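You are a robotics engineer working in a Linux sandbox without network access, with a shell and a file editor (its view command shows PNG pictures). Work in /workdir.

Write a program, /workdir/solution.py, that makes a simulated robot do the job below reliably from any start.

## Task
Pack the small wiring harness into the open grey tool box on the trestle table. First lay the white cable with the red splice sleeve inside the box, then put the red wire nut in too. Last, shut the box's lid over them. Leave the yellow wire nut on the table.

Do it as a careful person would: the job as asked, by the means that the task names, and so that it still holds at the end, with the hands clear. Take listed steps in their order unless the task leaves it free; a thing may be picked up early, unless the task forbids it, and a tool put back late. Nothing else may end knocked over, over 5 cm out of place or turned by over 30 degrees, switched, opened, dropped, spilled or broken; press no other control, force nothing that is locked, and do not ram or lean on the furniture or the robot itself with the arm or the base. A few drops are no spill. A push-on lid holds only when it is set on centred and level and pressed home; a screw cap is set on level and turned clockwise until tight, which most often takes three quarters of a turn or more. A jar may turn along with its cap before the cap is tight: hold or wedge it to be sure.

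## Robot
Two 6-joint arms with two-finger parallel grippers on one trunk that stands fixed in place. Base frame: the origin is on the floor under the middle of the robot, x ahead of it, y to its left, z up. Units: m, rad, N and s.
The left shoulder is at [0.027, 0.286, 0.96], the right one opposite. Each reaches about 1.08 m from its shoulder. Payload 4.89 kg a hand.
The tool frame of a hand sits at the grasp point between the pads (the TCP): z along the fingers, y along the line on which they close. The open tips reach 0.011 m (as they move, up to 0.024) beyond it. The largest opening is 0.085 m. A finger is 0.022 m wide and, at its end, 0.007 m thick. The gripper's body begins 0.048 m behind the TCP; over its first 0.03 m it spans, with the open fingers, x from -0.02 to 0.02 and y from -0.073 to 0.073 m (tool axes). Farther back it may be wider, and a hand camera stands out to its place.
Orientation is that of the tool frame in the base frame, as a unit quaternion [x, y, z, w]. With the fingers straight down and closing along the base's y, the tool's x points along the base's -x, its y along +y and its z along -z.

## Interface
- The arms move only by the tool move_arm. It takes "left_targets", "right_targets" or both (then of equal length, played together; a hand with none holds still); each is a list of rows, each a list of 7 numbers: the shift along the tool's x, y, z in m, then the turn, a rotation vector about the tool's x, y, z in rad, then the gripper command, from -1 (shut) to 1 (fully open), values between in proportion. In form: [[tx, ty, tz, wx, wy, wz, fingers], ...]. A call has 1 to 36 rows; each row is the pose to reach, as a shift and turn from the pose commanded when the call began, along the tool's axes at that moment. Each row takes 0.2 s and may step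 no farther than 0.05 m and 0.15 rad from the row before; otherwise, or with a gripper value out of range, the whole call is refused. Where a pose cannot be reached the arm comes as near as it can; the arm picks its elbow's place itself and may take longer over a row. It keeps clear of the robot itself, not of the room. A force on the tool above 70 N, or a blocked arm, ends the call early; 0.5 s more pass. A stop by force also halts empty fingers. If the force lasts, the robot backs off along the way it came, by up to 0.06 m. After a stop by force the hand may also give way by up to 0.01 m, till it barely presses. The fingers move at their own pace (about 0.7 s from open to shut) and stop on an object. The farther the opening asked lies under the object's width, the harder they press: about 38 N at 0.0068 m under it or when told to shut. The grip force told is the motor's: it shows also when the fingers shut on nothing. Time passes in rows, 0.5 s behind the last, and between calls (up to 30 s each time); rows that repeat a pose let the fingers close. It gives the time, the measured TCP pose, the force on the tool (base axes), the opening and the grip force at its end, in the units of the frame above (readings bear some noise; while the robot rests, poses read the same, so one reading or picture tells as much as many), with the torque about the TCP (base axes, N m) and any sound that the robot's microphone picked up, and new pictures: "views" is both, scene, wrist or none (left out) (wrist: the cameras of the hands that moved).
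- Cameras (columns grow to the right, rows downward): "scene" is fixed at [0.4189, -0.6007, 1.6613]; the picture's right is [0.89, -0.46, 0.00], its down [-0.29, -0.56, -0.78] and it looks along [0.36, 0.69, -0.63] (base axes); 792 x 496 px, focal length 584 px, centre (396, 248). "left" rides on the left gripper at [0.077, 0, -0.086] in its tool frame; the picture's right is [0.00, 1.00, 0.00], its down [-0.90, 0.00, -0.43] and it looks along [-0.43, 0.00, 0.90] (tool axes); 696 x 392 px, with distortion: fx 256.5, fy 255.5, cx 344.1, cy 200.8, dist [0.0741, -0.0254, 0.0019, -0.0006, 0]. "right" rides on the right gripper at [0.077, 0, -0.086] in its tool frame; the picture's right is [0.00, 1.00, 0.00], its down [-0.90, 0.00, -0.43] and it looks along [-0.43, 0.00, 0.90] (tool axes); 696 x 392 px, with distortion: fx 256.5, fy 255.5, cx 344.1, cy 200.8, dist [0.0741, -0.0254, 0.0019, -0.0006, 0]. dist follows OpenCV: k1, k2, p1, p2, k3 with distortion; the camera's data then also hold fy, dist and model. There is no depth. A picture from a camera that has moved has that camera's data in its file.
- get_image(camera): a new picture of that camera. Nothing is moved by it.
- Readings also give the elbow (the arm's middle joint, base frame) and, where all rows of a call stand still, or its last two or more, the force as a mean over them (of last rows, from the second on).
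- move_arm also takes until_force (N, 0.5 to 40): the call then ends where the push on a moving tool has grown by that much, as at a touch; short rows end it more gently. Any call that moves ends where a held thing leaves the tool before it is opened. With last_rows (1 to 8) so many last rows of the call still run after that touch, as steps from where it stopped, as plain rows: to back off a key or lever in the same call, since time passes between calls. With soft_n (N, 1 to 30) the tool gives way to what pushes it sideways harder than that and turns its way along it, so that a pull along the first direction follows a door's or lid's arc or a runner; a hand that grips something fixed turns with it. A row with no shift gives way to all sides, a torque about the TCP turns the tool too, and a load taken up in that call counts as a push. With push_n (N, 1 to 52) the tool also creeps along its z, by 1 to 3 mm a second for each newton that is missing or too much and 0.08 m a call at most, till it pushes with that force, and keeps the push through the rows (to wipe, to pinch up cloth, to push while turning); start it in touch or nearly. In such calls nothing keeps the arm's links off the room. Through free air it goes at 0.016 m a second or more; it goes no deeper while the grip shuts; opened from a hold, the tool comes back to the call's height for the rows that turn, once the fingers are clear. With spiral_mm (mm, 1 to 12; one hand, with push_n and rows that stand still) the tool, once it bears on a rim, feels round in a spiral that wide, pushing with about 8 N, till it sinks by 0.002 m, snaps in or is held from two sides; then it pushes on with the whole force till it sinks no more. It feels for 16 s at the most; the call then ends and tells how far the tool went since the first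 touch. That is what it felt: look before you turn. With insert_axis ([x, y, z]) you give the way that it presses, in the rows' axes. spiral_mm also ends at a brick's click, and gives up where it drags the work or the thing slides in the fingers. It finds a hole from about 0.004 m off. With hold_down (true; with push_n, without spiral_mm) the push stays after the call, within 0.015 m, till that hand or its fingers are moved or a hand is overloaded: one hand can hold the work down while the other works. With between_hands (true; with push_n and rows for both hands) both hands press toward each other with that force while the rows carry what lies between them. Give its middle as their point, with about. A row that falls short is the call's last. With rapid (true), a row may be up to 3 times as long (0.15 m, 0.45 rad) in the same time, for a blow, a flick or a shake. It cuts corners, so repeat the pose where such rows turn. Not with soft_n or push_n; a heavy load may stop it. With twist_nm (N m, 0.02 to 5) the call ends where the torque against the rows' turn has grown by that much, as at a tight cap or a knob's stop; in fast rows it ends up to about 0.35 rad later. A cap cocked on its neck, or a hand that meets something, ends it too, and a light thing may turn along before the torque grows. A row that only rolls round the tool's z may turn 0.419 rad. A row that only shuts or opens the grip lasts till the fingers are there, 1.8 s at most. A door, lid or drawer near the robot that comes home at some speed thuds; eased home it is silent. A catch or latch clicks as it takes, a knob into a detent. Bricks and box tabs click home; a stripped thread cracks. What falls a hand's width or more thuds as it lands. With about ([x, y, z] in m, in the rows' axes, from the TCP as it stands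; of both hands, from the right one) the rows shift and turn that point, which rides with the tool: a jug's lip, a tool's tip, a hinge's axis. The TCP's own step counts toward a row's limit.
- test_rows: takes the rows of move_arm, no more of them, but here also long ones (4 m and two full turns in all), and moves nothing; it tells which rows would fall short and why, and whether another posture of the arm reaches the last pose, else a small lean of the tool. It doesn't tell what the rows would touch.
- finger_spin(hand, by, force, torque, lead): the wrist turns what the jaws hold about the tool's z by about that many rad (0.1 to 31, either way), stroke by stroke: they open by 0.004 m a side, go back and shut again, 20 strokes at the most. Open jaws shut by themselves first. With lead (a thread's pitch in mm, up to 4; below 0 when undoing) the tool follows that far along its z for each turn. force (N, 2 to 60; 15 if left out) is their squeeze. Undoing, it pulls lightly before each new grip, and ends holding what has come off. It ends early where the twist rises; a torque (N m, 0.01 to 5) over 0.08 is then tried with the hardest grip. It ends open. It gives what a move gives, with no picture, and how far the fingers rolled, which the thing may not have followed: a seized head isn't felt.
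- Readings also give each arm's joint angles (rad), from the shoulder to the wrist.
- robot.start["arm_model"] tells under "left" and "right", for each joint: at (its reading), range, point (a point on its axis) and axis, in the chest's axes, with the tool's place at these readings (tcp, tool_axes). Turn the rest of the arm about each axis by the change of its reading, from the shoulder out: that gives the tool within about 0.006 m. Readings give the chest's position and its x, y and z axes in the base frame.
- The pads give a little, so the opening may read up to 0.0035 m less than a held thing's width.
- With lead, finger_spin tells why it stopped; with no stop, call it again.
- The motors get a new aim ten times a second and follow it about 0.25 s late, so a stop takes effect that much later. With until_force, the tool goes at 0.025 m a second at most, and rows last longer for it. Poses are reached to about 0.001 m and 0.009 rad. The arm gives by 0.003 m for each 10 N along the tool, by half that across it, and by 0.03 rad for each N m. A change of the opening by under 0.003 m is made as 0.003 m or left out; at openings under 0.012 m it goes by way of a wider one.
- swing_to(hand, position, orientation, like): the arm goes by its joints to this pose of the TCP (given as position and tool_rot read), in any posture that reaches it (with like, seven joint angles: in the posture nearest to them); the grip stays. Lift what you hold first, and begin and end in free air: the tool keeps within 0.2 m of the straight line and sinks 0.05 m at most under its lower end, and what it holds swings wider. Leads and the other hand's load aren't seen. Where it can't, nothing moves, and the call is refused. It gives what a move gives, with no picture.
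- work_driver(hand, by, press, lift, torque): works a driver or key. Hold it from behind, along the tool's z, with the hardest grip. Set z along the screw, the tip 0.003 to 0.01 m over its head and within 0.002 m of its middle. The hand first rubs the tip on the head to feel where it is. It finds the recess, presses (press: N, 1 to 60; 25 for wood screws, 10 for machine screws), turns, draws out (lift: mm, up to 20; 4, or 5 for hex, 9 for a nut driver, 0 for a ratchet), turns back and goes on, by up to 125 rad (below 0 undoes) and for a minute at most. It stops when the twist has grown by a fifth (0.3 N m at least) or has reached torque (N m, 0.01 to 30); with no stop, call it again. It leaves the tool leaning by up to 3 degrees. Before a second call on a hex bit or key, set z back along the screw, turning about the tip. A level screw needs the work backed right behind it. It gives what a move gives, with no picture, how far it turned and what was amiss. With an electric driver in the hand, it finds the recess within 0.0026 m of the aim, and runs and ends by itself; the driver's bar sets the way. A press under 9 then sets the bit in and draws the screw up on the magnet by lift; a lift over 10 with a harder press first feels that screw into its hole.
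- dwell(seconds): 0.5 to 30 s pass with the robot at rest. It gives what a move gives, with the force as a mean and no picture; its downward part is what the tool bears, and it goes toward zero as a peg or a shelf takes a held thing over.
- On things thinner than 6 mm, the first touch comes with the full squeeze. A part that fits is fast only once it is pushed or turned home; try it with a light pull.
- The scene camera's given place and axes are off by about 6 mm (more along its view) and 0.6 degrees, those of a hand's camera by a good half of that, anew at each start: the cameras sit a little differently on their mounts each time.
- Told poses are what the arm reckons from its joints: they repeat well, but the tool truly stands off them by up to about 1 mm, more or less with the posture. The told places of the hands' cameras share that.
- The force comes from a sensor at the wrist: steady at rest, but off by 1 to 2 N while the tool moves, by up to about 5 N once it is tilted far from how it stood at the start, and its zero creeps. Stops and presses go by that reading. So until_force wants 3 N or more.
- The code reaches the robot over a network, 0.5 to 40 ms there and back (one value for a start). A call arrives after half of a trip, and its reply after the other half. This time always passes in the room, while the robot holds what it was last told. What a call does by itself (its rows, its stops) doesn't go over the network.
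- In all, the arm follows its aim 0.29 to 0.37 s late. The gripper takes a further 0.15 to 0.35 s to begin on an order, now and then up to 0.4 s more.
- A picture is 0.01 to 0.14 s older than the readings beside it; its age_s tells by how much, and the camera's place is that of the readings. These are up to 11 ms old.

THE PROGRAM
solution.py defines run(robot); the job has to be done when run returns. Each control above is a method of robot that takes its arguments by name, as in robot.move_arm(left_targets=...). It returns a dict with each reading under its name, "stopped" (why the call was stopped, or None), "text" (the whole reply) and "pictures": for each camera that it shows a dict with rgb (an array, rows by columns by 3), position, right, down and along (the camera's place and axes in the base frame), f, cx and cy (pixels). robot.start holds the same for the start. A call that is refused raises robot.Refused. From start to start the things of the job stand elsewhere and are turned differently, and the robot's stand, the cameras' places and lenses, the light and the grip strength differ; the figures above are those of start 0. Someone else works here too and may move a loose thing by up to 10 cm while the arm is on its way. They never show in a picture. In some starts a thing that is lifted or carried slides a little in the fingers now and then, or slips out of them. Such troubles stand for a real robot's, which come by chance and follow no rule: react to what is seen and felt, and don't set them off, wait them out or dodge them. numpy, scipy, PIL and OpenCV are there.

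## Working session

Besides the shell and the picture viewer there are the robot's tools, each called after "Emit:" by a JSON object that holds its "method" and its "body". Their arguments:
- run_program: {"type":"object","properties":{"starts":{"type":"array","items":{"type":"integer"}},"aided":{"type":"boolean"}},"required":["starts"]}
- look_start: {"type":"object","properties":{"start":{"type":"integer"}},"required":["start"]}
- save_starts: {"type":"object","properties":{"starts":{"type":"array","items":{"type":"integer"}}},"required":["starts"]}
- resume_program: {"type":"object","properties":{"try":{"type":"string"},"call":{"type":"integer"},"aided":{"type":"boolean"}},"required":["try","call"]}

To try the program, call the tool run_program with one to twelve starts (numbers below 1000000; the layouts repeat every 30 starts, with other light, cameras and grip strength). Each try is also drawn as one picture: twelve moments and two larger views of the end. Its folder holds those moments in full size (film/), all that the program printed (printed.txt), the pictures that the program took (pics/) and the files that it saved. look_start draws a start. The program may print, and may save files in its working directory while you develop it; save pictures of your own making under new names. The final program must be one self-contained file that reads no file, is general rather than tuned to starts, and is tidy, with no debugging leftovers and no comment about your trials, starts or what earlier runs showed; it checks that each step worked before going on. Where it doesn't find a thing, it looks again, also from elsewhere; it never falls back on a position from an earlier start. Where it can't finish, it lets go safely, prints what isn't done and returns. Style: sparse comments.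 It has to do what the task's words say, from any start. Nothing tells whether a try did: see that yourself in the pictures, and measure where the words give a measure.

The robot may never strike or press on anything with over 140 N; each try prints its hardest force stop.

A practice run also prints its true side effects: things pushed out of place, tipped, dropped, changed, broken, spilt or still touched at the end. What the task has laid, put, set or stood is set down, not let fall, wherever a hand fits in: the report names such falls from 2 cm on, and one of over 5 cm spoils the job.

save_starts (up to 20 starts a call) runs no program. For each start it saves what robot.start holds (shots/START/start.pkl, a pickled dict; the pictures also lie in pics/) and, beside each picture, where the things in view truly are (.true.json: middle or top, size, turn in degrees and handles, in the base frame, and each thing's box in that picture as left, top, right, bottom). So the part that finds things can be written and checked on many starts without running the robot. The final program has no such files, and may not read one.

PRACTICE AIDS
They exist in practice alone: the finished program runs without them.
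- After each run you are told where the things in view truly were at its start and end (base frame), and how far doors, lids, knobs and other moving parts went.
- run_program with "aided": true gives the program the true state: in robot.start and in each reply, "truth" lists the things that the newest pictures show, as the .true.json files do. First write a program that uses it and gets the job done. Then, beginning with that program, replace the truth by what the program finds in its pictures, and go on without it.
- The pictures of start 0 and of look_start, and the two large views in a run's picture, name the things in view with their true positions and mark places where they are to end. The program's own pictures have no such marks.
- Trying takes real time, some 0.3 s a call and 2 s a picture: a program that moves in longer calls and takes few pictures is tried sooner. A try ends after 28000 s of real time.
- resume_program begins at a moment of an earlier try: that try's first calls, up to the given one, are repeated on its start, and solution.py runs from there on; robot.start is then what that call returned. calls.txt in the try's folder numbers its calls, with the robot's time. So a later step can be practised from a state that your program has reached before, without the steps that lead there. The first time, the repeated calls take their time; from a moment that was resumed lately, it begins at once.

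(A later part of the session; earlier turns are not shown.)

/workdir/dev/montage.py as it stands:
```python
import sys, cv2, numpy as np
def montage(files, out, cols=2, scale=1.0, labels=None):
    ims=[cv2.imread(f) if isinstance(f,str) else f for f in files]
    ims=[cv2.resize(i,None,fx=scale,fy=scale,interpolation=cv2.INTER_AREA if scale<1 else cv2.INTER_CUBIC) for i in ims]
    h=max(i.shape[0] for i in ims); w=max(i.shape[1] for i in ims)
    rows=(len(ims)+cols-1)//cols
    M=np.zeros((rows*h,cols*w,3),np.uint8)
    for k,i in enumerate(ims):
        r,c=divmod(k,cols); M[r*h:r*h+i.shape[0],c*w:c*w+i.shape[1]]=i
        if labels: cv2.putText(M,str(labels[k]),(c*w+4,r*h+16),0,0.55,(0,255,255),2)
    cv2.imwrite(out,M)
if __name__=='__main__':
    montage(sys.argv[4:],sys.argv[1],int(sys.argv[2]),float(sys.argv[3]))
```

```bash
cd /workdir && cat src/d_arm.py src/e_plan.py
```

```text
def tip_reach(gap):
    """How far the finger tips stand beyond the TCP."""
    return 0.011 + 0.013 * np.sqrt(max(0.0, 1 - (gap / FULL_GAP) ** 2))


def lowest_tip(R, gap):
    """How far the lowest corner of the finger tips lies under the TCP."""
    return np.abs(R[..., 2, :]) @ [0.011, gap / 2 + 0.007, tip_reach(0)]


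def hand_balls(gap):
    """Balls (x, y, z, radius) in the tool frame that cover the hand."""
    tip, half = tip_reach(gap), gap / 2
    balls = []
    for s in (-1, 1):
        for x in (-0.007, 0.007):
            balls += [(x, s * (half + 0.0035), tip - 0.0045, 0.0045), (x, s * (half + 0.0035), tip - 0.013, 0.0045),
                      (x * 0.7, s * (half + 0.007), tip - 0.024, 0.007), (x * 0.7, s * (half + 0.008), tip - 0.036, 0.008)]
        balls += [(0, s * (half + 0.012), tip - 0.048, 0.015)]
    for s in (-1, 1):
        balls += [(0, s * (0.034 + 0.55 * half), tip - 0.066, 0.017), (0, s * (0.046 + 0.2 * half), -0.076, 0.021),
                  (0, s * (0.5 * half + 0.008), tip - 0.072, 0.021), (0, s * 0.034, -0.088, 0.022)]
    balls += [(0, 0, -0.1, 0.04), (0, 0, -0.125, 0.044), (-0.042, 0, -0.11, 0.031)]
    balls += [(0.083, 0, -0.097, 0.028), (0.055, 0, -0.12, 0.018)]
    balls += [(0, 0, z, 0.046) for z in (-0.16, -0.195, -0.23, -0.262)]
    return np.array(balls)


class Arm:
    """One arm: its kinematics, and its moves along paths of poses."""

    def __init__(self, robot, name, sounds):
        self.robot, self.name, self.sounds = robot, name, sounds
        model, chest = robot.start["arm_model"][name], np.array(robot.start["chest position"])
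        points, axes = np.array(model["point"]) + chest, np.array(model["axis"])
        self.side = 1.0 if name == "left" else -1.0
        self.base = np.array([points[0, 0], points[0, 1], points[1, 2]])
        self.upper = np.linalg.norm(np.cross(points[3] - points[1], axes[1]))
        self.fore = np.linalg.norm(np.cross(points[4] - points[3], axes[1]))
        self.offset = abs((points[5] - points[0]) @ axes[1])
        self.link = abs((points[6] - points[5]) @ axes[5])
        self.length = abs((model["tcp"] + chest - points[5]) @ axes[6])
        self.limits = np.delete(np.array(model["range"]), 2, 0)
        self.opening = FULL_GAP
        self.read(robot.start)

    def read(self, reply):
        self.p = np.array(reply[self.name + "_position"])
        self.R = Rotation.from_quat(reply[self.name + "_tool_rot"]).as_matrix()
        self.force = np.array(reply[self.name + "_wrist_force"])
        self.gap = reply[self.name + "_finger_gap"]
        self.sounds += [line for line in reply["text"].splitlines() if line.startswith("heard")]

    def wrist(self, p, z):
        """The wrist's centre, the arm's bearing, the elbow's axis and the fifth joint's axis."""
        centre = p - self.length * z
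        d = centre - self.base
        aside = np.arcsin(np.minimum(self.offset / np.hypot(d[..., 0], d[..., 1]), 1))
        bearing = np.arctan2(d[..., 1], d[..., 0]) + self.side * aside
        across = heading(bearing + np.pi / 2)
        return centre, bearing, across, unit(np.cross(z, across))

    def solve(self, p, R):
        """Joint angles for poses, and the places of the elbow, the forearm's end and the wrist."""
        z, y = R[..., 2], R[..., 1]
        centre, bearing, across, fifth = self.wrist(p, z)
        ahead, knee = heading(bearing), centre - self.link * fifth
        r, h = dot(knee - self.base, ahead), knee[..., 2] - self.base[2]
        cosine = (r * r + h * h - self.upper ** 2 - self.fore ** 2) / (2 * self.upper * self.fore)
        bend = np.arccos(np.clip(cosine, -1, 1))
        lift = np.arctan2(r, h) - np.arctan2(self.fore * np.sin(bend), self.upper + self.fore * np.cos(bend))
        pitch = (np.arctan2(fifth[..., 2], dot(fifth, ahead)) + lift + bend + 1.4) % (2 * np.pi) - 1.4
        swing = np.arccos(np.clip(-self.side * dot(z, across), -1, 1))
        zero = np.cross(fifth, z)
        roll = self.side * np.arctan2(-dot(np.cross(zero, y), z), dot(zero, y))
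        joints = np.stack([-self.side * bearing, lift, bend, pitch, swing, roll], -1)
        elbow = self.base + self.upper * (np.sin(lift)[..., None] * ahead + np.cos(lift)[..., None] * UP)
        return joints, (elbow, knee + self.side * self.offset * across, knee, centre)

    def reaches(self, p, R):
        joints = self.solve(p, R)[0]
        inside = (joints > self.limits[:, 0] + 0.06) & (joints < self.limits[:, 1] - 0.06)
        return inside.all(-1) & (joints[..., 2] > 0.25) & (np.sin(joints[..., 4]) > 0.35)

    def balls(self, p, R, hand):
        """Centres and radii of balls that cover the hand, the wrist and the forearm."""
        elbow, end, knee, centre = self.solve(p, R)[1]
        links = [(elbow, end, np.linspace(0, 1, 10), 0.05), (end, knee, (-0.15, 0.3, 0.7, 1.15), 0.05),
                 (knee, centre, (-0.2, 0.5), 0.05)]
        centres = [a + t * (b - a) for a, b, shares, _ in links for t in shares]
        radii = [radius for _, _, shares, radius in links for _ in shares]
        held = p[..., None, :] + hand[:, :3] @ np.swapaxes(R, -1, -2)
        return np.concatenate([held, np.stack(centres, -2)], -2), np.r_[hand[:, 3], radii]

    def between(self, start, end, shares):
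        """Poses on a straight line; the last joint turns evenly, so it never passes its stop."""
        (p0, R0), (p1, R1), t = start, end, np.asarray(shares)[:, None]
        p, z = p0 + t * (p1 - p0), unit(R0[:, 2] + t * (R1[:, 2] - R0[:, 2]))
        roll0, roll1 = self.solve(p0, R0)[0][5], self.solve(p1, R1)[0][5]
        roll = self.side * (roll0 + t * (roll1 - roll0))
        zero = np.cross(self.wrist(p, z)[3], z)
        y = zero * np.cos(roll) - np.cross(z, zero) * np.sin(roll)
        return p, np.stack([np.cross(y, z), y, z], -1)

    def trace(self, poses, step, ease=False):
        """Poses along a path, at most `step` metres and three times as many radians apart."""
        places, turns = [], []
        for start, end in zip(poses, poses[1:]):
            R = self.between(start, end, np.linspace(0, 1, 9))[1]
            angle = 8 * Rotation.from_matrix(np.swapaxes(R[:-1], 1, 2) @ R[1:]).magnitude().max()
            count = int(max(np.linalg.norm(end[0] - start[0]), angle / 3) / step) + 1
            steps = np.r_[0.2, 0.6, np.ones(count - 1), 0.6, 0.2] if ease and count > 1 else np.ones(count)
            p, R = self.between(start, end, np.cumsum(steps) / steps.sum())
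            places.append(p)
            turns.append(R)
        return np.concatenate(places), np.concatenate(turns)

    def send(self, rows, **options):
        fingers = 2 * self.opening / FULL_GAP - 1
        rows = [[*map(float, row), float(fingers)] for row in rows]
        reply = self.robot.move_arm(**{self.name + "_targets": rows}, views="none", **options)
        self.read(reply)
        return reply["stopped"]

    def move(self, *poses, step=0.04, ease=True, **options):
        """Follow the poses from where the hand is; returns why it stopped short, if it did."""
        places, turns = self.trace([(self.p, self.R), *poses], step, ease)
        for part in np.array_split(np.arange(len(places)), (len(places) + 35) // 36):
            shifts = (places[part] - self.p) @ self.R
            rolls = Rotation.from_matrix(self.R.T @ turns[part]).as_rotvec()
            stopped = self.send(np.hstack([shifts, rolls]), **options)
            if stopped:
                return stopped
        return None

    def shift(self, vector, **options):
        return self.move((self.p + vector, self.R), **options)

    def grip(self, opening):
        self.opening = opening
        return self.send(np.zeros((5, 6)))


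def cramped(room, plenty):
    """The cost of having less than plenty of room."""
    return np.maximum(plenty - room, 0) ** 2 / plenty * 1.5


class Planner:
    """Knows what stands where, and finds poses and paths that keep clear of it."""

    def __init__(self):
        self.box = None
        self.random = np.random.default_rng(0)

    def clearance(self, arm, p, R, hand, floor=CLUTTER):
        """Least distance from the arm to the box and to a level above the table; -1 out of reach."""
        centres, radii = arm.balls(p, R, hand)
        room = centres[..., 2] - TABLE - floor
        if self.box:
            over = (np.abs(self.box.local(centres)[..., :2]) < [Box.LENGTH, Box.WIDTH]).all(-1)
            room = np.minimum(np.where(over, 1, room), self.box.distance(centres))
        return np.where(arm.reaches(p, R), (room - radii).min(-1), -1)

    def route(self, arm, goal, hand, floor=CLUTTER, margin=0.02):
        """The shortest clear path to a pose that is found by way of up to two other poses."""
        start = (arm.p, arm.R)
        ends = [float(self.clearance(arm, *pose, hand, floor)) for pose in (start, goal)]

        def clear(poses):
            p, R = arm.trace(poses, 0.012)
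            near = [room + 0.2 * np.linalg.norm(p - pose[0], axis=1) - 0.003 for room, pose in zip(ends, (start, goal))]
            return (self.clearance(arm, p, R, hand, floor) > np.clip(np.minimum(*near), -0.5, margin)).all()

        def length(poses):
            places = np.array([pose[0] for pose in poses])
            return np.linalg.norm(np.diff(places, axis=0) * [1, 1, 2], axis=1).sum()

        if clear([start, goal]):
            return [goal]
        for count, spread in ((1, 0.08), (2, 0.1), (2, 0.2), (3, 0.25)):
            paths = []
            for _ in range(250):
                p, R = arm.between(start, goal, np.sort(np.clip(self.random.uniform(-0.3, 1.3, count), 0, 1)))
                offsets = self.random.normal(0, spread, (count, 3)) * [1, 1, 0.6]
                offsets[:, 2] = np.abs(offsets[:, 2])
                paths.append([start, *zip(p + offsets, R), goal])
            for path in sorted(paths, key=length):
                p, R = (np.array(part) for part in zip(*path[1:-1]))
                if (self.clearance(arm, p, R, hand, floor) > margin).all() and clear(path):
                    return path[1:]
        return None

    def viewpoints(self, arm, target, hand):
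        """Poses from which the hand's camera looks down on a target, the best first."""
        height, slant, bearing, roll, raised = grid(
            (0.31, 0.35, 0.41), np.radians([0, 10, 20, 30, 42]), np.radians(np.arange(0, 360, 45)),
            np.radians(np.arange(0, 360, 20)), np.radians([0, 12]))
        eye = np.array([target[0], target[1], TABLE]) + height[:, None] * (UP + np.tan(slant)[:, None] * heading(bearing))
        R = frame(target - eye, heading(roll)) @ turn(np.outer(CAMERA_PITCH - raised, [0, 1, 0]))
        p = eye - R @ CAMERA
        fit = np.abs(eye[:, 1]) < max(0.45, abs(target[1]) + 0.01)
        for shift in ([0.04, 0, 0], [-0.04, 0, 0], [0, 0.04, 0], [0, -0.04, 0]):
            keep = np.flatnonzero(fit)
            fit[keep] = self.clearance(arm, p[keep] + shift, R[keep], hand) > 0.02
        if self.box:
            sight = eye[:, None] + np.linspace(0, 0.9, 30)[:, None] * (target - eye)[:, None]
            fit &= self.box.distance(sight).min(1) > 0.004
        effort = np.abs(arm.solve(p, R)[0][:, 5] - arm.solve(arm.p, arm.R)[0][5])
        cost = 2 * slant + 4 * height + 0.06 * effort + 0.5 * np.arccos(-R[:, 2, 2])
        return [(p[i], R[i]) for i in np.argsort(cost) if fit[i]]

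    @staticmethod
    def above(p, R):
        """Where the hand, drawn back along its fingers from a low pose, has cleared the clutter."""
        return p + R[..., 2] * ((TABLE + CLUTTER + 0.05 - p[..., 2]) / R[..., 2, 2])[..., None]

    def room(self, arm, p, R, hand, tops=(), shares=(0, 0.1, 0.25, 0.45, 0.7, 1)):
        """Clearance on the way down to low poses: to the box, the table and columns under the points `tops`."""
        way = p + np.array(shares)[:, None, None] * (self.above(p, R) - p)
        centres, radii = arm.balls(way, np.broadcast_to(R, (len(way), *R.shape)), hand)
        large = radii > 0.0125
        room = np.minimum(self.box.distance(centres), np.where(large, centres[..., 2] - TABLE, 1)) - radii
        if len(tops):
            columns = np.concatenate([tops - drop * UP for drop in np.arange(0, CLUTTER, 0.004)])
            columns = np.unique(np.round(columns[columns[:, 2] > TABLE] / 0.0015), axis=0) * 0.0015
            near = spatial.cKDTree(columns).query(centres, distance_upper_bound=0.08)[0] - radii
            room = np.minimum(room, np.where(large & (near > 0), 0.6 * near, near))
        return room.min((0, 2))

    def grasps(self, arm, target):
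        """Grasps that can be approached along the fingers: (cost, position, orientation), the best first."""
        item, long = target.item, target.item.half_length > 0
        bearing = np.arctan2(target.axis[1], target.axis[0])
        yaw, pitch, tilt, aside = grid(
            bearing + np.radians(np.arange(0, 360, 180 if long else 15)), np.radians([0, -10, 10, -20, 20, -30, 30, -42, 42]),
            np.radians([0, -10, 10] if long else [0, -10, 10, -20, 20]), [0, -0.02, 0.02] if long else [0, -0.004, 0.004])
        R = frame(-UP, heading(yaw)) @ turn(np.outer(pitch, [0, 1, 0])) @ turn(np.outer(tilt, [1, 0, 0]))
        p = target.centre + aside[:, None] * R[..., 0]
        p = p + R[..., 2] * ((target.ground + 0.002 + lowest_tip(R, item.opening) - p[:, 2]) / R[:, 2, 2])[:, None]
        keep = np.flatnonzero(arm.reaches(p, R) & arm.reaches(self.above(p, R), R))
        room = np.full(len(p), -1.0)
        room[keep] = self.room(arm, p[keep], R[keep], hand_balls(item.opening), target.clutter)
        cost = (0.012 * np.abs(pitch) + (0.05 if long else 0.02) * np.abs(tilt) + 0.002 * (aside != 0) + cramped(room, 0.012)
                + 0.003 * np.sin(yaw - bearing) ** 2 + 0.0004 * np.abs(arm.solve(p, R)[0][:, 5]))
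        return [(cost[i], p[i], R[i]) for i in np.argsort(cost) if room[i] > -0.004]

    def seats(self, arm, target, grasp, hand, taken):
        """Poses that set a held item on the box's floor: (cost, position, orientation, its middle, its axis), the best first."""
        long = target.item.half_length > 0
        square = self.box.pose[2] - np.arctan2(target.axis[1], target.axis[0])
        swings = np.add.outer([0, 180], [0, -15, 15, -30, 30]).ravel() if long else np.arange(0, 360, 30)
        x, y, swing, roll, pitch = grid(
            np.arange(-0.15, 0.151, 0.025), np.arange(-0.045, 0.046, 0.015), square + np.radians(swings),
            np.radians([0, -9, 9, -18, 18]), np.radians([0] if long else [0, -12, 12, -24, 24]))
        centre = self.box.world(np.column_stack([x, y, np.full(len(x), Box.FLOOR + target.item.mark)]))
        turns = turn(np.outer(swing, UP)) @ turn(np.outer(roll, target.axis) + np.outer(pitch, np.cross(UP, target.axis)))
        p, R = centre + turns @ (grasp[0] - target.centre), turns @ grasp[1]
        p[:, 2] = np.maximum(p[:, 2], TABLE + Box.FLOOR + 0.002 + lowest_tip(R, target.item.opening))
        effort = np.abs(arm.solve(p, R)[0][:, 5] - arm.solve(*grasp)[0][5])
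        cost = 0.0006 * effort + 0.025 * np.hypot(roll, pitch) + 0.004 * np.linalg.norm(p - grasp[0], axis=1)
        keep = np.flatnonzero(arm.reaches(p, R) & arm.reaches(self.above(p, R), R) & (R[:, 2, 2] < -0.7))
        rough = self.room(arm, p[keep], R[keep], hand[hand[:, 3] > 0.011], taken, shares=[0])
        keep = keep[np.argsort(cost[keep] + cramped(rough, 0.025))[:400]]
        room = self.room(arm, p[keep], R[keep], hand, taken)
        cost[keep] += cramped(room, 0.025)
        return [(cost[i], p[i], R[i], centre[i], turns[i] @ target.axis) for i in sorted(keep[room > 0.003], key=cost.item)]

    def handling(self, arm, target, taken):
        """The grasp that is best together with its seat in the box: (cost, grasp, the loaded hand's balls), or None."""
        line, best, leans = target.item.line(target.centre, target.axis), None, []
        for cost, p, R in self.grasps(arm, target):
            if len(leans) >= (9 if len(line) > 1 else 3) or best and best[0] < cost + 0.003:
                break
            if all(np.linalg.norm(R[2] - lean) > 0.1 for lean in leans):
                leans.append(R[2])
                hand = np.vstack([hand_balls(target.item.opening), np.column_stack([(line - p) @ R, np.full(len(line), 0.012)])])
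                seats = self.seats(arm, target, (p, R), hand, taken)
                if seats and (not best or cost + seats[0][0] < best[0]):
                    best = cost + seats[0][0], (p, R), hand
        return best

    def lid_sweeps(self, arm):
        """Paths on which the shut fingers tip the lid from behind and follow it down: (cost, poses), the best first."""
        box, hand = self.box, hand_balls(0)
        along, first, last, roll = grid(np.arange(-0.15, 0.151, 0.05), np.radians([0, 8, 16, 22, 28, 34, 40]), np.radians([0, 15]),
                                        np.radians(np.arange(0, 360, 15)))
        room, poses = np.ones(len(along)), []
        for angle, behind in [(Box.OPEN, 0.025)] + [(angle, 0) for angle in np.linspace(Box.OPEN, np.radians(10), 14)]:
            _, out, normal = (box.axes @ box.lid_axes(angle)).T
            corner = box.on_lid(np.outer(along, [1, 0, 0]) + [0, Box.LID_REACH, Box.LID_DEPTH + behind], angle)
            lean = last + (first - last) * np.clip((angle - 0.2) / 1.2, 0, 1)
            z = unit(np.tan(lean)[:, None] * unit((corner - arm.base) * [1, 1, 0]) - UP)
            inward = np.where((z @ normal > 0)[:, None], z, -out)
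            tip = corner + 0.027 * inward + 0.01 * unit(normal - (inward @ normal)[:, None] * inward)
            p, R = tip - tip_reach(0) * z, frame(z, heading(roll))
            centres, radii = arm.balls(p, R, hand)
            near = np.minimum(box.lid_distance(centres, angle), box.body_distance(centres)) - radii
            room = np.minimum(room, np.where(arm.reaches(p, R), near[:, radii > 0.016].min(1), -1))
            poses.append((p, R))
        entry = poses[0][0] - 0.08 * poses[0][1][..., 2], poses[0][1]
        seat = poses[-1][0] - 0.06 * UP, poses[-1][1]
        rolls = np.array([arm.solve(*pose)[0][:, 5] for pose in [entry] + poses])
        fit = (room > 0.004) & (self.clearance(arm, *entry, hand) > 0.008) & arm.reaches(*seat) & (np.abs(np.diff(rolls, axis=0)) < 1).all(0)
        cost = 0.1 * np.abs(along) + 0.01 * first + 0.04 * last + 0.001 * np.abs(rolls[0]) - np.minimum(room, 0.02)
        return [(cost[i], [(p[i], R[i]) for p, R in [entry] + poses]) for i in np.argsort(cost) if fit[i]]
```

```bash
cd /workdir && cat src/f_findbox.py src/g_findred.py
```

```text
def box_outline(lid, spacing):
    """Points on the box's edges in its own frame, and the edges' directions there."""
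    edges, on_lid = [], []
    for x, y, z in ((Box.LENGTH, Box.WIDTH, Box.HEIGHT), (Box.LENGTH - 0.003, Box.WIDTH - 0.003, 0.002)):
        edges += [((0.015 - x, s * y, z), (x - 0.015, s * y, z)) for s in (-1, 1)]
        edges += [((s * x, 0.015 - y, z), (s * x, y - 0.015, z)) for s in (-1, 1)]
    for x, r, d in ((Box.LENGTH + 0.001, Box.LID_REACH, 0), (Box.LENGTH - 0.003, Box.LID_REACH - 0.003, Box.LID_DEPTH - 0.003)):
        on_lid += [((0.02 - x, r, d), (x - 0.02, r, d))]
        on_lid += [((s * x, 0.02, d), (s * x, r - 0.02, d)) for s in (-1, 1)]
    edges += list(Box.HINGE + np.array(on_lid) @ Box.lid_axes(lid).T)
    points, directions = [], []
    for a, b in np.array(edges):
        count = int(np.linalg.norm(b - a) / spacing) + 1
        points.append(np.linspace(a, b, count))
        directions.append(np.tile(unit(b - a), (count, 1)))
    return np.concatenate(points), np.concatenate(directions)


def edge_support(view, points, directions, sigma):
    """From 0 to 1: how well the picture shows an edge along each direction at each point."""
    pixels = view.project(points)
    along = unit(view.project(points + 0.002 * directions) - pixels)
    maps = pixels.reshape(-1, pixels.shape[-2], 2).astype(np.float32)
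    xx, xy, yy = np.moveaxis(cv2.remap(view.edges(sigma), maps, None, cv2.INTER_LINEAR).reshape(*pixels.shape[:-1], 3), -1, 0)
    c, s = along[..., 0], along[..., 1]
    lengthwise = np.sqrt(np.maximum(c * c * xx + 2 * c * s * xy + s * s * yy, 0))
    strength = np.maximum(np.sqrt(np.maximum(xx + yy - lengthwise ** 2, 0)) - 2 * lengthwise, 0)
    return strength / (strength + 0.04)


def box_score(views, box, poses, sigma):
    """Support for the visible edges of both the body and the lid, at several poses near the box's own."""
    points, directions = box_outline(box.lid, 0.01)
    parts = np.column_stack([points[:, 2] <= Box.HEIGHT, points[:, 2] > Box.HEIGHT])
    turns = np.swapaxes(turn(np.outer(poses[:, 2], UP)), 1, 2)
    origins = np.column_stack([poses[:, :2], np.full(len(poses), TABLE)])[:, None]
    totals, counts = np.full((len(poses), 2), 1.0), 10.0
    for view in views:
        seen = view.sees(box.world(points)) & ~box.hides(box.world(points), view.eye)
        if seen.any():
            totals += edge_support(view, origins + points[seen] @ turns, directions[seen] @ turns, sigma) @ parts[seen]
            counts = counts + parts[seen].sum(0)
    return np.sqrt((totals / counts).prod(1))


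def fit_box(views, box):
    """Move the box's outline onto the edges in the pictures; returns it with its score."""
    steps = np.column_stack(grid(*[(0, -1, 1)] * 3)) * [1, 1, 5]
    for size, sigma in ((0.008, 3.0), (0.004, 2.0), (0.002, 1.0), (0.0007, 1.0)):
        for _ in range(6):
            poses = box.pose + size * steps
            scores = box_score(views, box, poses, sigma)
            box = Box(*poses[scores.argmax()], box.lid)
            if scores.argmax() == 0:
                break
    return box, float(scores.max())


def search_box(views, middle=(0.8, 0), span=(0.48, 0.78), lid=Box.OPEN, cell=0.01, pad=32):
    """Try the outline of the rim and the lid all over a region, then fit the best places."""
    xs, ys = (np.arange(m - s - pad * cell, m + s + pad * cell, cell) for m, s in zip(middle, span))
    points, directions = box_outline(lid, 0.02)
    points, directions = points[points[:, 2] > 0.05], directions[points[:, 2] > 0.05]
    levels = np.round(points[:, 2] / 0.005).astype(int)
    level_edge = np.abs(directions[:, 2]) < 0.1
    fine = np.stack(np.meshgrid(*[np.arange(2 * len(a)) * cell / 2 + a[0] - cell / 4 for a in (xs, ys)], indexing="ij"), -1)
    maps = {}
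    for level, bearing in itertools.product(set(levels[level_edge]), range(18)):
        places = np.dstack([fine, np.full(fine.shape[:2], TABLE + 0.005 * level)])
        support = 0
        for view in views:
            seen = edge_support(view, places, heading(np.radians(10 * bearing)), 2.0) * view.sees(places)
            support = support + seen.reshape(len(xs), 2, len(ys), 2).max((1, 3))
        maps[level, bearing] = support.astype(np.float32)
    yaws = np.radians(np.arange(0, 360, 3))
    scores = np.zeros((len(yaws), len(xs) - 2 * pad, len(ys) - 2 * pad), np.float32)
    for score, yaw in zip(scores, yaws):
        axes = turn([0, 0, yaw])
        for point, direction, level in zip(points[level_edge] @ axes.T, directions[level_edge] @ axes.T, levels[level_edge]):
            i, j = np.round(point[:2] / cell).astype(int) + pad
            bearing = round(np.degrees(np.arctan2(direction[1], direction[0])) / 10) % 18
            score += maps[level, bearing][i:i + score.shape[0], j:j + score.shape[1]]
    peaks = np.argwhere(scores == ndimage.maximum_filter(scores, 5, mode=("wrap", "nearest", "nearest")))
    peaks = peaks[np.argsort(-scores[tuple(peaks.T)])[:15]]
    fits = [fit_box(views, Box(xs[i + pad], ys[j + pad], yaws[k], lid)) for k, i, j in peaks]
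    return sorted(fits, key=lambda fit: -fit[1])


def redness(log):
    return log[..., 0] - log[..., 1] - 0.7 * np.abs(log[..., 1] - log[..., 2])


def yellowness(log):
    return log[..., 1] - log[..., 2] - 0.2 - np.maximum(np.abs(log[..., 0] - log[..., 1] - 0.3) - 0.1, 0)


class Patch:
    """A connected patch of one colour in a picture."""

    def __init__(self, view, pixels, peak):
        self.view, self.pixels, self.peak = view, pixels, peak
        self.middle = pixels.mean(0)
        self.ray = view.ray(self.middle)

    def place(self, z):
        return self.view.at_height(self.middle, z)

    def area(self, z):
        """The area that it turns to the camera if it lies at this height."""
        return len(self.pixels) * self.view.scale(self.place(z)) ** 2 * (self.ray @ self.view.axes[2])

    def shape(self, z):
        """Its long axis, length and width on a level plane."""
        spreads, axes = np.linalg.eigh(np.cov(self.view.at_height(self.pixels, z)[:, :2].T))
        width, length = np.sqrt(12 * np.maximum(spreads, 0))
        return np.r_[axes[:, 1], 0], length, width

    def alone(self, z, on_wood):
        """The share of its outline that borders on a plain ground."""
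        reach = max(2.0, 0.004 / self.view.scale(self.place(z)))
        spokes = heading(np.linspace(0, 2 * np.pi, 24, endpoint=False))[:, :2]
        rim = self.pixels[(self.pixels @ spokes.T).argmax(0)]
        around = self.view.log[self.view.index(rim + (reach + 1) * spokes)]
        own = np.median(self.view.log[self.view.index(self.pixels)], 0)
        wood = (around[:, 0] - around[:, 2] > 0.12) & (around[:, 1] - own[1] > 0.35)
        return ((redness(around) < 0.25) & (wood | (not on_wood))).mean()

    def white_ends(self, z):
        """How much whiter than its sides the line of its long axis is, beyond each end."""
        axis, ends = self.shape(z)[0], []
        for s in (-1, 1):
            line = self.place(z) + s * np.linspace(0.038, 0.078, 10)[:, None] * axis
            middle, left, right = (self.view.colours(line + d * np.cross(UP, axis))[:, 2] for d in (0, 0.014, -0.014))
            ends.append(np.median(middle - np.maximum(left, right)))
        return ends


def patches(view, measure=redness):
    value = measure(view.log)
    labels, _ = ndimage.label(value > 0.38, np.ones((3, 3)))
    found = []
    for number, window in enumerate(ndimage.find_objects(labels), 1):
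        inside = labels[window] == number
        if inside.sum() >= 5 and value[window][inside].max() > 0.52:
            pixels = (np.argwhere(inside) + [window[0].start, window[1].start])[:, ::-1].astype(float)
            patch = Patch(view, pixels, float(value[window][inside].max()))
            if patch.ray[2] < -0.25 and view.clear[view.index(patch.middle)]:
                found.append(patch)
    return found


def within(value, low, high, slack):
    """1 inside a range, fading to 0 at `slack` outside it."""
    return float(np.clip(1 - max(low - value, value - high, 0) / slack, 0, 1))


class Item:
    """A thing to pack. Its red mark shows `mark` above what it lies on; `gaps` are the openings that hold it."""

    mark, opening = 0.007, 0.036

    @classmethod
    def line(cls, centre, axis):
        return centre + np.arange(-cls.half_length, cls.half_length + 0.001, 0.01)[:, None] * axis


class Cable(Item):
    name, half_length, radius, gaps = "the cable", 0.08, 0.006, (0.004, 0.02)

    @staticmethod
    def rate(patch, z, on_wood):
        _, length, width = patch.shape(z)
        return (within(length, 0.044, 0.056, 0.03) * within(width, 0.013, 0.023, 0.008)
                * within(max(patch.white_ends(z)), 0.25, 9, 0.22) * within(patch.peak, 0.8, 9, 0.4))


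class Nut(Item):
    name, half_length, radius, gaps = "the red wire nut", 0.0, 0.012, (0.004, 0.03)

    @staticmethod
    def rate(patch, z, on_wood):
        _, length, width = patch.shape(z)
        return (within(patch.area(z), 1.2e-4, 3.6e-4, 1.2e-4) * within(length, 0, 0.038, 0.012) * within(width, 0.008, 0.018, 0.005)
                * within(patch.peak, 0.8, 9, 0.4) * within(patch.alone(z, on_wood), 0.75, 1, 0.6))


def sightings(item, view, box):
    """The patches of a picture that may be the item: (rating, place, patch)."""
    found = []
    for patch in patches(view):
        inside = box.holds(patch.place(TABLE + 0.013))
        z = TABLE + item.mark + Box.FLOOR * inside
        rating = item.rate(patch, z, not inside)
        if rating > 0.05:
            found.append((rating, patch.place(z), patch))
    return found


def best_near(item, view, box, point, reach):
    """The likeliest sighting whose line of sight passes near a point, or None."""
    near = [(rating / (1 + miss / reach), place, patch) for rating, place, patch in sightings(item, view, box)
            for miss in [np.linalg.norm(np.cross(point - view.eye, patch.ray))] if miss < reach and rating > 0.25]
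    return max(near, key=lambda sighting: sighting[0])[1:] if near else None


def triangulate(marks, height=None):
    """The point that the patches show, the camera's shift on its mount, and the worst miss."""
    across = [np.eye(3) - np.outer(patch.ray, patch.ray) for patch in marks]
    rows = np.array([a @ np.hstack([np.eye(3), -patch.view.axes.T]) for a, patch in zip(across, marks)])
    sides = np.array([a @ patch.view.eye for a, patch in zip(across, marks)])
    trust = np.array([0, 0, 0.3 if height else 0, 0.15, 0.15, 0.15])
    fit = np.linalg.lstsq(np.vstack([*rows, np.diag(trust)]), np.r_[sides.ravel(), trust * [0, 0, height or 0, 0, 0, 0]], rcond=None)[0]
    return fit[:3], fit[3:], np.linalg.norm(rows @ fit - sides, axis=1).max()


class Target:
    """An item as measured from close by, with the outlines of what stands around it."""

    def __init__(self, item, marks, box):
        self.item = item
        self.centre, self.mount, self.miss = triangulate(marks)
        self.ground = TABLE + Box.FLOOR * box.holds(self.centre)
        if self.centre[2] < self.ground + 0.024:
            self.centre, self.mount, _ = triangulate(marks, self.ground + item.mark)
        else:
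            self.ground = self.centre[2] - item.mark
        self.axis = marks[0].shape(self.centre[2])[0]
        self.clutter = np.zeros((0, 3))

    def offset(self, points):
        """Level distances from the item's middle line."""
        d = (points - self.centre) * [1, 1, 0]
        along = np.clip(d @ self.axis, -self.item.half_length, self.item.half_length)
        return np.linalg.norm(d - along[..., None] * self.axis, axis=-1)

    def survey(self, views):
        shift = self.mount @ views[0].axes
        points = relief(views, self.centre) + shift
        own = (self.offset(points) < self.item.radius + 0.006) & (points[:, 2] < self.ground + 2 * self.item.radius + 0.003)
        tops = [points[~own & (points[:, 2] > self.ground + 0.008)]]
        for patch in patches(views[0], yellowness):
            if 0.4e-4 < patch.area(self.centre[2]) < 5e-4:
                rim = patch.place(TABLE + 0.012) + shift + 0.018 * heading(np.linspace(0, 2 * np.pi, 24))
                tops.append(rim + 0.02 * UP)
        self.clutter = np.concatenate(tops)
```

```bash
cd /workdir && cat src/h_job.py; cat dev/trace.py
```

```text
class Job:
    def __init__(self, robot):
        self.robot, self.sounds, self.plan = robot, [], Planner()
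        self.arms = [Arm(robot, name, self.sounds) for name in ("left", "right")]
        self.views = [View(robot.start["pictures"][arm.name], arm) for arm in self.arms]
        self.packed = {}
        self.held = None

    def look(self, arm=None):
        camera = arm.name if arm else "scene"
        self.views.append(View(self.robot.get_image(camera=camera)["pictures"][camera], arm))
        return self.views[-1]

    def go(self, arm, goals, hand):
        """Move to the first of the goals to which there is a clear path; returns that goal, or None."""
        for goal in goals[:8]:
            path = self.plan.route(arm, goal[:2], hand)
            if path:
                stopped = arm.move(*path)
                return goal if not stopped and np.linalg.norm(arm.p - goal[0]) < 0.01 else None
        return None

    def park(self, arm):
        rest = np.array([0.35, 0.38 * arm.side, 1.28]), frame(-UP, [-1, 0, 0])
        if np.linalg.norm(arm.p - rest[0]) > 0.02:
            self.go(arm, [rest], hand_balls(arm.gap))

    def use(self, arm):
        self.park(self.arms[arm is self.arms[0]])

    def find_box(self):
        """Look from high above, from new places as long as the box is in doubt."""
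        for x, y, lean in ((0.64, 0.2, -0.1), (0.7, 0.3, 0.2), (0.5, 0.15, 0.3)):
            for arm in self.arms:
                arm.move((np.array([x, y * arm.side, 1.24]), frame([lean, 0, -1], [-1, 0, 0])))
                self.look(arm)
            close = list(self.views)
            fits = search_box(close + [self.look()])
            box, score = fits[0]
            rivals = [s for other, s in fits if np.linalg.norm(other.world([0, 0.1, 0]) - box.world([0, 0.1, 0])) > 0.05]
            if score > 0.27 and score > max(rivals, default=0) + 0.03:
                self.plan.box = fit_box(close, box)[0]
                return
        raise Failed("the tool box was not found")

    def check_box(self, views):
        """Follow the box if it has been moved; returns whether it has."""
        known = self.plan.box
        old_score = fit_box(views, known)[1]
        for box, score in search_box(views, known.origin[:2], (0.14, 0.14)):
            if box.axes[:, 0] @ known.axes[:, 0] > 0.5 and score > max(old_score - 0.001, 0.25):
                ends = [[Box.LENGTH, 0, 0], [-Box.LENGTH, 0, 0]]
                if np.linalg.norm(box.world(ends) - known.world(ends), axis=1).max() < 0.022:
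                    break
                self.plan.box = box
                return True
        return False

    def nearest_arms(self, place):
        return self.arms if place[1] > -0.1 else self.arms[::-1]

    def look_at(self, place):
        """Bring a hand's camera over a place; returns the arm and its other viewpoints."""
        for arm in self.nearest_arms(place):
            viewpoints = self.plan.viewpoints(arm, place, hand_balls(FULL_GAP))
            if viewpoints:
                self.use(arm)
                arm.opening = FULL_GAP
                if self.go(arm, viewpoints, hand_balls(FULL_GAP)):
                    return arm, viewpoints
        return None, []

    def measure(self, item, place):
        """Look at a place from close by; returns the item's measures if it is there."""
        arm, viewpoints = self.look_at(place)
        first = arm and best_near(item, self.look(arm), self.plan.box, place, 0.045)
        if not first:
            return None
        (place, mark), p, R = first, arm.p, arm.R
        views = [mark.view]
        for shift in ([0.04, 0, 0], [0, 0.04, 0], [-0.04, 0, 0], [0, -0.04, 0]):
            arm.move((p + shift, R))
            views.append(self.look(arm))
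        # Seen with the hand turned about, the error of the camera's mount changes sides and cancels.
        turned = sorted(viewpoints[:600], key=lambda pose: round(max(pose[1][:, 1] @ R[:, 1], -0.4), 1))
        extra = [self.look(arm)] if self.go(arm, turned, hand_balls(FULL_GAP)) else []
        seen = [best_near(item, view, self.plan.box, place, 0.025) for view in views + extra]
        marks = [sighting[1] for sighting in seen if sighting]
        if len(marks) < 4 or not seen[-1]:
            return None
        target = Target(item, marks, self.plan.box)
        if target.miss > 0.004 or target.centre[2] < TABLE - 0.02:
            return None
        target.survey(views)
        return target

    def locate(self, item, hint, since):
        """Examine the likeliest places first, then the rest of the table."""
        sweep = [np.array([x, y, TABLE]) for x in (0.7, 0.95, 0.45) for y in (0.2, -0.1, 0.42, -0.4)]
        seen, visited = [], []
        for _ in range(20):
            seen += [sightings(item, view, self.plan.box) for view in self.views[since + len(seen):]]
            places = [(0.1, place) for place in sweep] + [(9, hint)] * (hint is not None)
            for age, found in enumerate(reversed(seen)):
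                for rating, place, patch in found:
                    support = sum(max([r for r, other, _ in view if np.linalg.norm(other - place) < 0.035], default=0) for view in seen)
                    if 0.15 < place[0] < 1.3 and abs(place[1]) < 0.8:
                        places.append((rating * np.sqrt(support) * 0.95 ** age, place))
            place = max(places, key=lambda option: option[0] * 0.02 ** sum(
                np.linalg.norm((option[1] - old)[:2]) < 0.035 for old in visited))[1]
            visited.append(place)
            measured = self.measure(item, place)
            if measured:
                return measured
        raise Failed(item.name + " was not found")

    def lower(self, arm, p, R, force=6.0):
        """Approach a low pose with a guard on the force, the last centimetre slowly."""
        slow = p + 0.012 * unit(arm.p - p)
        return (arm.move((slow, R), step=0.02, ease=False, until_force=force)
                or arm.move((p, R), step=0.0015, ease=False, until_force=4.0))

    def holding(self, arm, item):
        return item.gaps[0] < arm.gap < item.gaps[1]

    def pick(self, target):
        """Grasp and lift the item; returns the arm, the grasp and the loaded hand's shape, or None."""
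        item, plan = target.item, self.plan
        plans = []
        for arm in self.nearest_arms(target.centre):
            handling = plan.handling(arm, target, self.taken(item))
            plans += [(*handling, arm)] if handling else []
            if handling and handling[0] < 0.025:
                break
        if not plans:
            return None
        _, (p, R), hand, arm = min(plans, key=lambda option: option[0])
        top = plan.above(p, R)
        self.use(arm)
        arm.opening = item.opening
        if not self.go(arm, [(top, R)], hand_balls(arm.gap)):
            return None
        if not arm.move((p - 0.055 * R[:, 2], R), step=0.02, ease=False, until_force=6.0):
            if best_near(item, self.look(arm), plan.box, target.centre, 0.01) and not self.lower(arm, p, R):
                arm.grip(0)
                if self.holding(arm, item):
                    self.held = arm, (p, R), hand
                    arm.move((top, R), step=0.02)
                    return arm, (p, R), hand
                arm.grip(item.opening)
        arm.move((top, R), step=0.02)
        return None

    def taken(self, item):
        """Points over the other things that lie in the box."""
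        return np.concatenate([np.zeros((0, 3))] + [line + 0.015 * UP for other, line in self.packed.items() if other is not item])

    def set_down(self, arm, item, p, R):
        """Lower the held item until it bears on something, and let go if that is at the pose's level."""
        top = arm.p
        for force in (6.0, 12.0):
            self.lower(arm, p + 0.002 * R[:, 2], R, force)
            low = arm.p[2] < p[2] + 0.012
            if low or not self.holding(arm, item):
                break
        released = low and self.holding(arm, item)
        if released or not self.holding(arm, item):
            self.held = None
            arm.grip(item.opening)
        arm.move((top, R), step=0.02)
        return released

    def place(self, target, arm, grasp, hand):
        """Carry the item into the box; returns where it should now be."""
        item = target.item
        for attempt in range(4):
            seats = [(self.plan.above(p, R), R, p, centre, axis)
                     for _, p, R, centre, axis in self.plan.seats(arm, target, grasp, hand, self.taken(item))]
            seat = self.holding(arm, item) and self.go(arm, seats[attempt:], hand)
            if not self.holding(arm, item):
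                self.held = None
                return np.r_[arm.p[:2], TABLE], None
            if not self.check_box([self.look(arm), self.look()]) and seat:
                _, R, p, centre, axis = seat
                if self.set_down(arm, item, p, R):
                    return centre, axis
        raise Failed(item.name + " could not be set down in the box")

    def pack(self, item):
        hint, since = None, 0
        for _ in range(8):
            target = self.locate(item, hint, since)
            hint = target.centre
            if self.plan.box.holds(hint) and target.ground < TABLE + 0.02:
                self.packed[item] = item.line(hint, target.axis)
                return
            since = len(self.views)
            picked = self.pick(target)
            if picked:
                hint, axis = self.place(target, *picked)
                since = len(self.views)
                seen = axis is not None and best_near(item, self.look(picked[0]), self.plan.box, hint, 0.04)
                if seen and self.plan.box.holds(seen[0]):
                    self.packed[item] = item.line(seen[0], axis)
                    return
        raise Failed(item.name + " could not be picked up")

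    def lid_height(self, arm):
        """Feel for the lid under the finger tips; returns how far it stands above shut, or None."""
        shut = TABLE + Box.HINGE[2] + Box.LID_DEPTH + lowest_tip(arm.R, 0)
        if not arm.shift((shut - 0.012 - arm.p[2]) * UP, step=0.0015, ease=False, until_force=3.0):
            return None
        return arm.p[2] - shut

    def latch(self, arm):
        """Press the lid onto its catch, harder each time, until it stays down."""
        height = self.lid_height(arm)
        for force in (15.0, 28.0, 40.0, 52.0):
            if height is None:
                break
            arm.send(np.zeros((8, 6)), push_n=force)
            arm.shift(0.02 * UP)
            height = self.lid_height(arm)
            if height is not None and height < 0.003:
                return True
        return False

    def shut_lid(self):
        for _ in range(3):
            sweeps = [(cost, poses, arm) for arm in self.arms for cost, poses in self.plan.lid_sweeps(arm)[:4]]
            for _, poses, arm in sorted(sweeps, key=lambda sweep: sweep[0]):
                self.use(arm)
                arm.opening = 0
                if self.go(arm, poses[:1], hand_balls(0)):
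                    break
            else:
                break
            if not arm.move(poses[1], step=0.02, until_force=6.0) and not arm.move(*poses[2:], step=0.03, ease=False, until_force=20.0):
                if self.latch(arm):
                    arm.shift(0.06 * UP)
                    return
            arm.shift(-0.08 * arm.R[:, 2])
            self.park(arm)
            self.check_box([self.look(arm), self.look()])
        raise Failed("the lid could not be shut")

    def finish(self):
        if self.held:
            arm, (p, R), hand = self.held
            if self.go(arm, [(self.plan.above(p, R), R)], hand):
                self.lower(arm, p, R)
            arm.grip(0.036)
        for arm in self.arms:
            self.park(arm)


def run(robot):
    job = Job(robot)
    steps = [("find the tool box", job.find_box), ("lay the cable in the box", lambda: job.pack(Cable)),
             ("put the red wire nut in", lambda: job.pack(Nut)), ("shut the lid", job.shut_lid)]
    try:
        while steps:
            steps[0][1]()
            steps.pop(0)
    except (Failed, robot.Refused) as error:
        print(f"Not done: {', '.join(name for name, _ in steps)} ({error})")
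    job.finish()


# ---- development tracing (not part of the final program) ----
import time as _time, pickle as _pickle
np.set_printoptions(precision=4, suppress=True, linewidth=200)
_S = {'truth': {}, 'depth': 0, 'robot': None, 't': 0}
def _note(reply):
    _S['t'] = reply.get('t', _S['t'])
    first = {}
    for t in reply.get('truth', []) or []: first.setdefault(t['name'], t)
    _S['truth'].update(first)
_LOG = open('log.txt', 'w')
def _log(*a): print(f"[{_S['t']:6.1f}]", '  ' * _S['depth'], *a, flush=True, file=_LOG)
class _Spy:
    def __init__(s, r): s.r, s.start, s.Refused = r, r.start, r.Refused; _note(r.start)
    def __getattr__(s, n):
        def call(**k):
            reply = getattr(s.r, n)(**k); _note(reply)
            if n == 'move_arm':
                side = 'left' if 'left_targets' in k else 'right'
                extra = {a: b for a, b in k.items() if 'targets' not in a and a != 'views'}
                short = [l for l in reply['text'].splitlines() if 'short' in l or 'reach' in l]
                if reply['stopped'] or short or 'push_n' in extra: _log('.', side, extra, np.array(reply[side + '_position']), 'F', np.round(reply[side + '_wrist_force'], 1), 'gap', reply[side + '_finger_gap'], str(reply['stopped'])[:90], short)
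            for l in reply['text'].splitlines():
                if l.startswith('heard'): _log('!!', l)
            return reply
        return call
def _wrap(cls, name, show):
    f = getattr(cls, name)
    def g(*a, **k):
        _S['depth'] += 1; t0 = _time.process_time()
        try: r = f(*a, **k)
        finally: _S['depth'] -= 1
        _log(name, f'({_time.process_time() - t0:.1f}s)', show(r, *a, **k)); return r
    setattr(cls, name, g)
def _true(item): return _S['truth'].get('wire nut' if item is Nut else 'sleeved cable splice')
def _boxerr(box):
    b = _S['truth'].get('tool box'); s = f'{box.pose[:2]} {np.degrees(box.pose[2]):.1f}'
    return s + (f" err {(box.pose[:2] - b['centre'][:2]) * 1000} {(np.degrees(box.pose[2]) - b['yaw'] + 180) % 360 - 180:.1f}" if b else '')
def _meas(r, job, item, place):
    if not r: return f'{item.name} at {place}: none'
    t, tr = r, _true(item)
    return f"{item.name} {t.centre} yaw {np.degrees(np.arctan2(t.axis[1], t.axis[0])):.0f} ground {t.ground:.3f} mount {(t.mount * 1000).round(1)} miss {t.miss * 1000:.1f} pts {len(t.clutter)}" + (f" ERR {((t.centre - tr['centre']) * 1000).round(1)}" if tr else '')
def _lean(R): return f'z {R[:, 2].round(2)} y {R[:, 1].round(2)}'
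_wrap(Job, 'find_box', lambda r, j: _boxerr(j.plan.box))
_wrap(Job, 'check_box', lambda r, j, v: f'{r} ' + _boxerr(j.plan.box))
_wrap(Job, 'measure', _meas)
_wrap(Planner, 'handling', lambda r, pl, arm, *a: arm.name + (f' {r[1][0]} {_lean(r[1][1])} cost {r[0] * 1000:.1f}' if r else ' none'))
_wrap(Job, 'pick', lambda r, j, t: r and f'{r[0].name} gap {r[0].gap}')
_wrap(Job, 'set_down', lambda r, j, arm, item, p, *a: f'{r} at {p} local {j.plan.box.local(p)}')
_wrap(Job, 'pack', lambda r, j, item: f'{item.name} {j.plan.box.local(j.packed[item].mean(0))}')
_wrap(Job, 'lid_height', lambda r, *a: r)
_wrap(Planner, 'lid_sweeps', lambda r, pl, arm: f'{arm.name} {len(r)} ' + (f'cost {r[0][0]:.4f} {pl.box.local(r[0][1][-1][0])} {_lean(r[0][1][0][1])}' if r else ''))
_wrap(Job, 'shut_lid', lambda r, *a: '')
_grip = Arm.grip
def _g(s, o):
    r = _grip(s, o); _log('grip', o, '->', s.gap, s.p, 'F', s.force.round(1)); return r
Arm.grip = _g
_go = Job.go
def _goo(s, arm, goals, hand):
    r = _go(s, arm, goals, hand)
    if r is None: _log('go FAILED', arm.name, len(goals), arm.p, goals[0][0] if goals else '')
    return r
Job.go = _goo
_run = run
def run(robot): _run(_Spy(robot)); _log('cpu', round(_time.process_time(), 1))
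```

```bash
cd /workdir && python3 dev/rep.py 009 117 | tail -30; ls runs/009* | head; cat dev/data.py dev/sets.py dev/t_rel2.py dev/rep.py; free -m
```

```text
== 009_start117
[ 6.1] find_box (5.8s) [ 0.694 -0.2813] 88.3 err [2. 2.7] 0.3
[ 29.9] measure (1.2s) the cable [0.6932 0.1503 0.7813] yaw 63 ground 0.775 mount [-0.1 2.4 -2.6] miss 0.4 pts 47 ERR [1.2 0.3 1.3]
[ 29.9] handling (0.8s) left [0.6969 0.1574 0.8033] z [-0.16 -0.3 -0.94] y [-0.89 0.46 0. ] cost 13.8
[ 51.4] grip 0 -> 0.0121 [0.6965 0.1578 0.8037] F [0.5 0.4 0.6]
[ 54.7] pick (0.9s) left gap 0.0121
[ 59.0] check_box (0.9s) False [ 0.694 -0.2813] 88.3 err [2. 2.7] 0.3
[ 70.0] . left {'until_force': 4.0} [ 0.6848 -0.2243 0.8094] F [1. 0.3 1.1] gap 0.0121 stopped in row 9 (left hand): touch; the c []
[ 72.1] grip 0.036 -> 0.0357 [ 0.6848 -0.2243 0.8093] F [0.6 0.5 0.4]
[ 75.2] set_down (0.0s) True at [ 0.6847 -0.224 0.8081] local [0.057 0.011 0.0331]
[ 75.2] pack (3.4s) the cable [0.0473 0.0155 0.011 ]
[ 93.8] measure (0.3s) the red wire nut at [1.2215 0.0565 0.782 ]: none
[ 96.8] measure (0.2s) the red wire nut at [0.9853 0.0461 0.782 ]: none
[ 115.5] measure (0.3s) the red wire nut at [ 1.2453 -0.0008 0.782 ]: none
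[ 119.6] measure (0.2s) the red wire nut at [0.9508 0.508 0.782 ]: none
runs/009_start101:
calls.txt
film
film.png
log.txt
pics
printed.txt
solution.py

runs/009_start104:
import pickle,glob,json,numpy as np,cv2,sys
sys.path.insert(0,'/workdir/dev')
from montage import montage
STARTS=[60, 62, 63, 67, 69, 71, 73, 76, 80, 85, 87, 89]
def load(i): return pickle.load(open(glob.glob(f'/workdir/runs/006_start{i}/**/data.pkl',recursive=True)[0],'rb'))
def truth(i):
    T={}
    for t in json.load(open(f'/workdir/shots/{i%30}/pics/000_scene.true.json'))['things']: T.setdefault(t['name'],t)
    return T
def bgr(p): return np.ascontiguousarray(p['rgb'][:,:,::-1])
def lib(*parts):
    g={}
    for f in parts or sorted(glob.glob('/workdir/src/*.py')): exec(compile(open(f).read(),f,'exec'),g)
    return g
class FakeArm:
    def __init__(s,p,gap=0.085):
        ax=np.array([p['right'],p['down'],p['along']]); a=np.arcsin(0.43)
        Rc=np.array([[0,1,0],[-np.cos(a),0,-np.sin(a)],[-np.sin(a),0,np.cos(a)]])
        s.R=ax.T@Rc; s.p=np.array(p['position'])-s.R@[0.077,0,-0.086]; s.gap=gap
def mkview(g,c,p,gap=0.085): return g['View'](p,None if c=='scene' else FakeArm(p,gap))
def topview(g,v,centre,radius=0.17,cell=0.0008,z=0.775):
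    n=int(2*radius/cell); im=g['warp'](v.rgb*(0.5+0.5*v.clear[...,None]).astype(np.float32),v.plane(np.array([centre[0]-radius,centre[1]-radius,z]),[cell,0,0],[0,cell,0]),(n,n))
    return np.ascontiguousarray(np.clip(im*110/np.median(im[im>0]),0,255).astype(np.uint8)[:,:,::-1])
def drawpts(im,P,centre,radius=0.17,cell=0.0008):
    col=cv2.applyColorMap(np.clip((P[:,2]-0.775)/0.1*255,0,255).astype(np.uint8)[:,None],cv2.COLORMAP_JET)[:,0]
    for q,c in zip(P,col): cv2.circle(im,(int((q[0]-centre[0]+radius)/cell),int((q[1]-centre[1]+radius)/cell)),1,tuple(map(int,c)),-1)
def pics(run):
    out=[]
    for f in sorted(glob.glob(f'/workdir/runs/{run}/pics/*.png'),key=lambda f:(int(f.split('/')[-1].split('_')[0]),f)):
        p=json.load(open(f[:-4]+'.json')); p['rgb']=cv2.imread(f)[:,:,::-1]; n,c=f.split('/')[-1][:-4].split('_'); out.append((int(n),c,p))
    return out
def stereo_sets(run):
    """runs of five wrist pictures with one orientation, plus the next picture"""
    P=[q for q in pics(run) if q[1]!='scene']; S=[]; i=0
    while i+4<len(P):
        e=[np.array(q[2]['position']) for q in P[i:i+5]]
        if np.abs(np.array(e[1:])-e[0]-[[.04,0,0],[0,.04,0],[-.04,0,0],[0,-.04,0]]).max()<0.006: S.append(P[i:i+6]); i+=5
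        else: i+=1
    return S
from data import *
import os
def all_sets(g,name='wire nut'):
    """(label, views, place)"""
    out=[]
    for i in STARTS:
        d=load(i); out.append((str(i),[(c,p) for t,c,p in d['pics'] if t==name],np.array(d['truth'][name]['centre'])))
    if name=='wire nut':
        for run in ('009_start111','009_start110','009_start101','009_start106','009_start114','009_start97','009_start93','009_start104'):
            lay=int(run.split('start')[1]); T={}
            for c in ('scene','left','right'):
                for t in json.load(open(f'/workdir/shots/{lay%30}/pics/000_{c}.true.json'))['things']: T.setdefault(t['name'],t)
            c=np.array(T[name]['centre'])
            S=[s for s in stereo_sets(run) if np.linalg.norm(np.array(s[0][2]['position'][:2])-c[:2])<0.07]
            if S: out.append((str(lay),[(cam,p) for n,cam,p in S[0]],c))
    return out
from sets import *
g=lib(); ims=[]; L=[]
for lab,P,c in all_sets(g):
    V=[mkview(g,cam,p) for cam,p in P]; Q=g['relief'](V[:5],c)
    im=topview(g,V[0],c,0.1,0.0007); drawpts(im,Q,c,0.1,0.0007); ims.append(im); L.append(lab)
montage(ims,'view/a.png',5,1,L)
import sys,glob,re
for d in sorted(glob.glob(f'/workdir/runs/{sys.argv[1]}_start*'),key=lambda d:int(d.split('start')[-1])):
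    if len(sys.argv)>2 and d.split('start')[-1] not in sys.argv[2:]: continue
    print('==',d.split('/')[-1])
    for l in open(glob.glob(d+'/**/log.txt',recursive=True)[0]):
        if len(sys.argv)==2 and re.search(r"lid_sweeps|until_force': 3.0|check_box.*False|grip 0.036|shut_lid|pick \(.*gap|set_down.*True",l): continue
        print(re.sub(r' +',' ',l.rstrip()).replace('the force on the tool changed by as much as was asked','touch')[:170])
               total        used        free      shared  buff/cache   available
Mem:            3984         332        3289          13         582        3652
Swap:              0           0           0
```

```bash
cd /workdir && cp runs/009_start117/solution.py solution.py && tail -5 runs/009_start117/calls.txt && cat runs/009_start117/printed.txt | tail -5
```

```text
71 128.9 s move_arm
72 128.9 s get_image
73 133.6 s move_arm
74 138.1 s move_arm
75 138.2 s get_image
```

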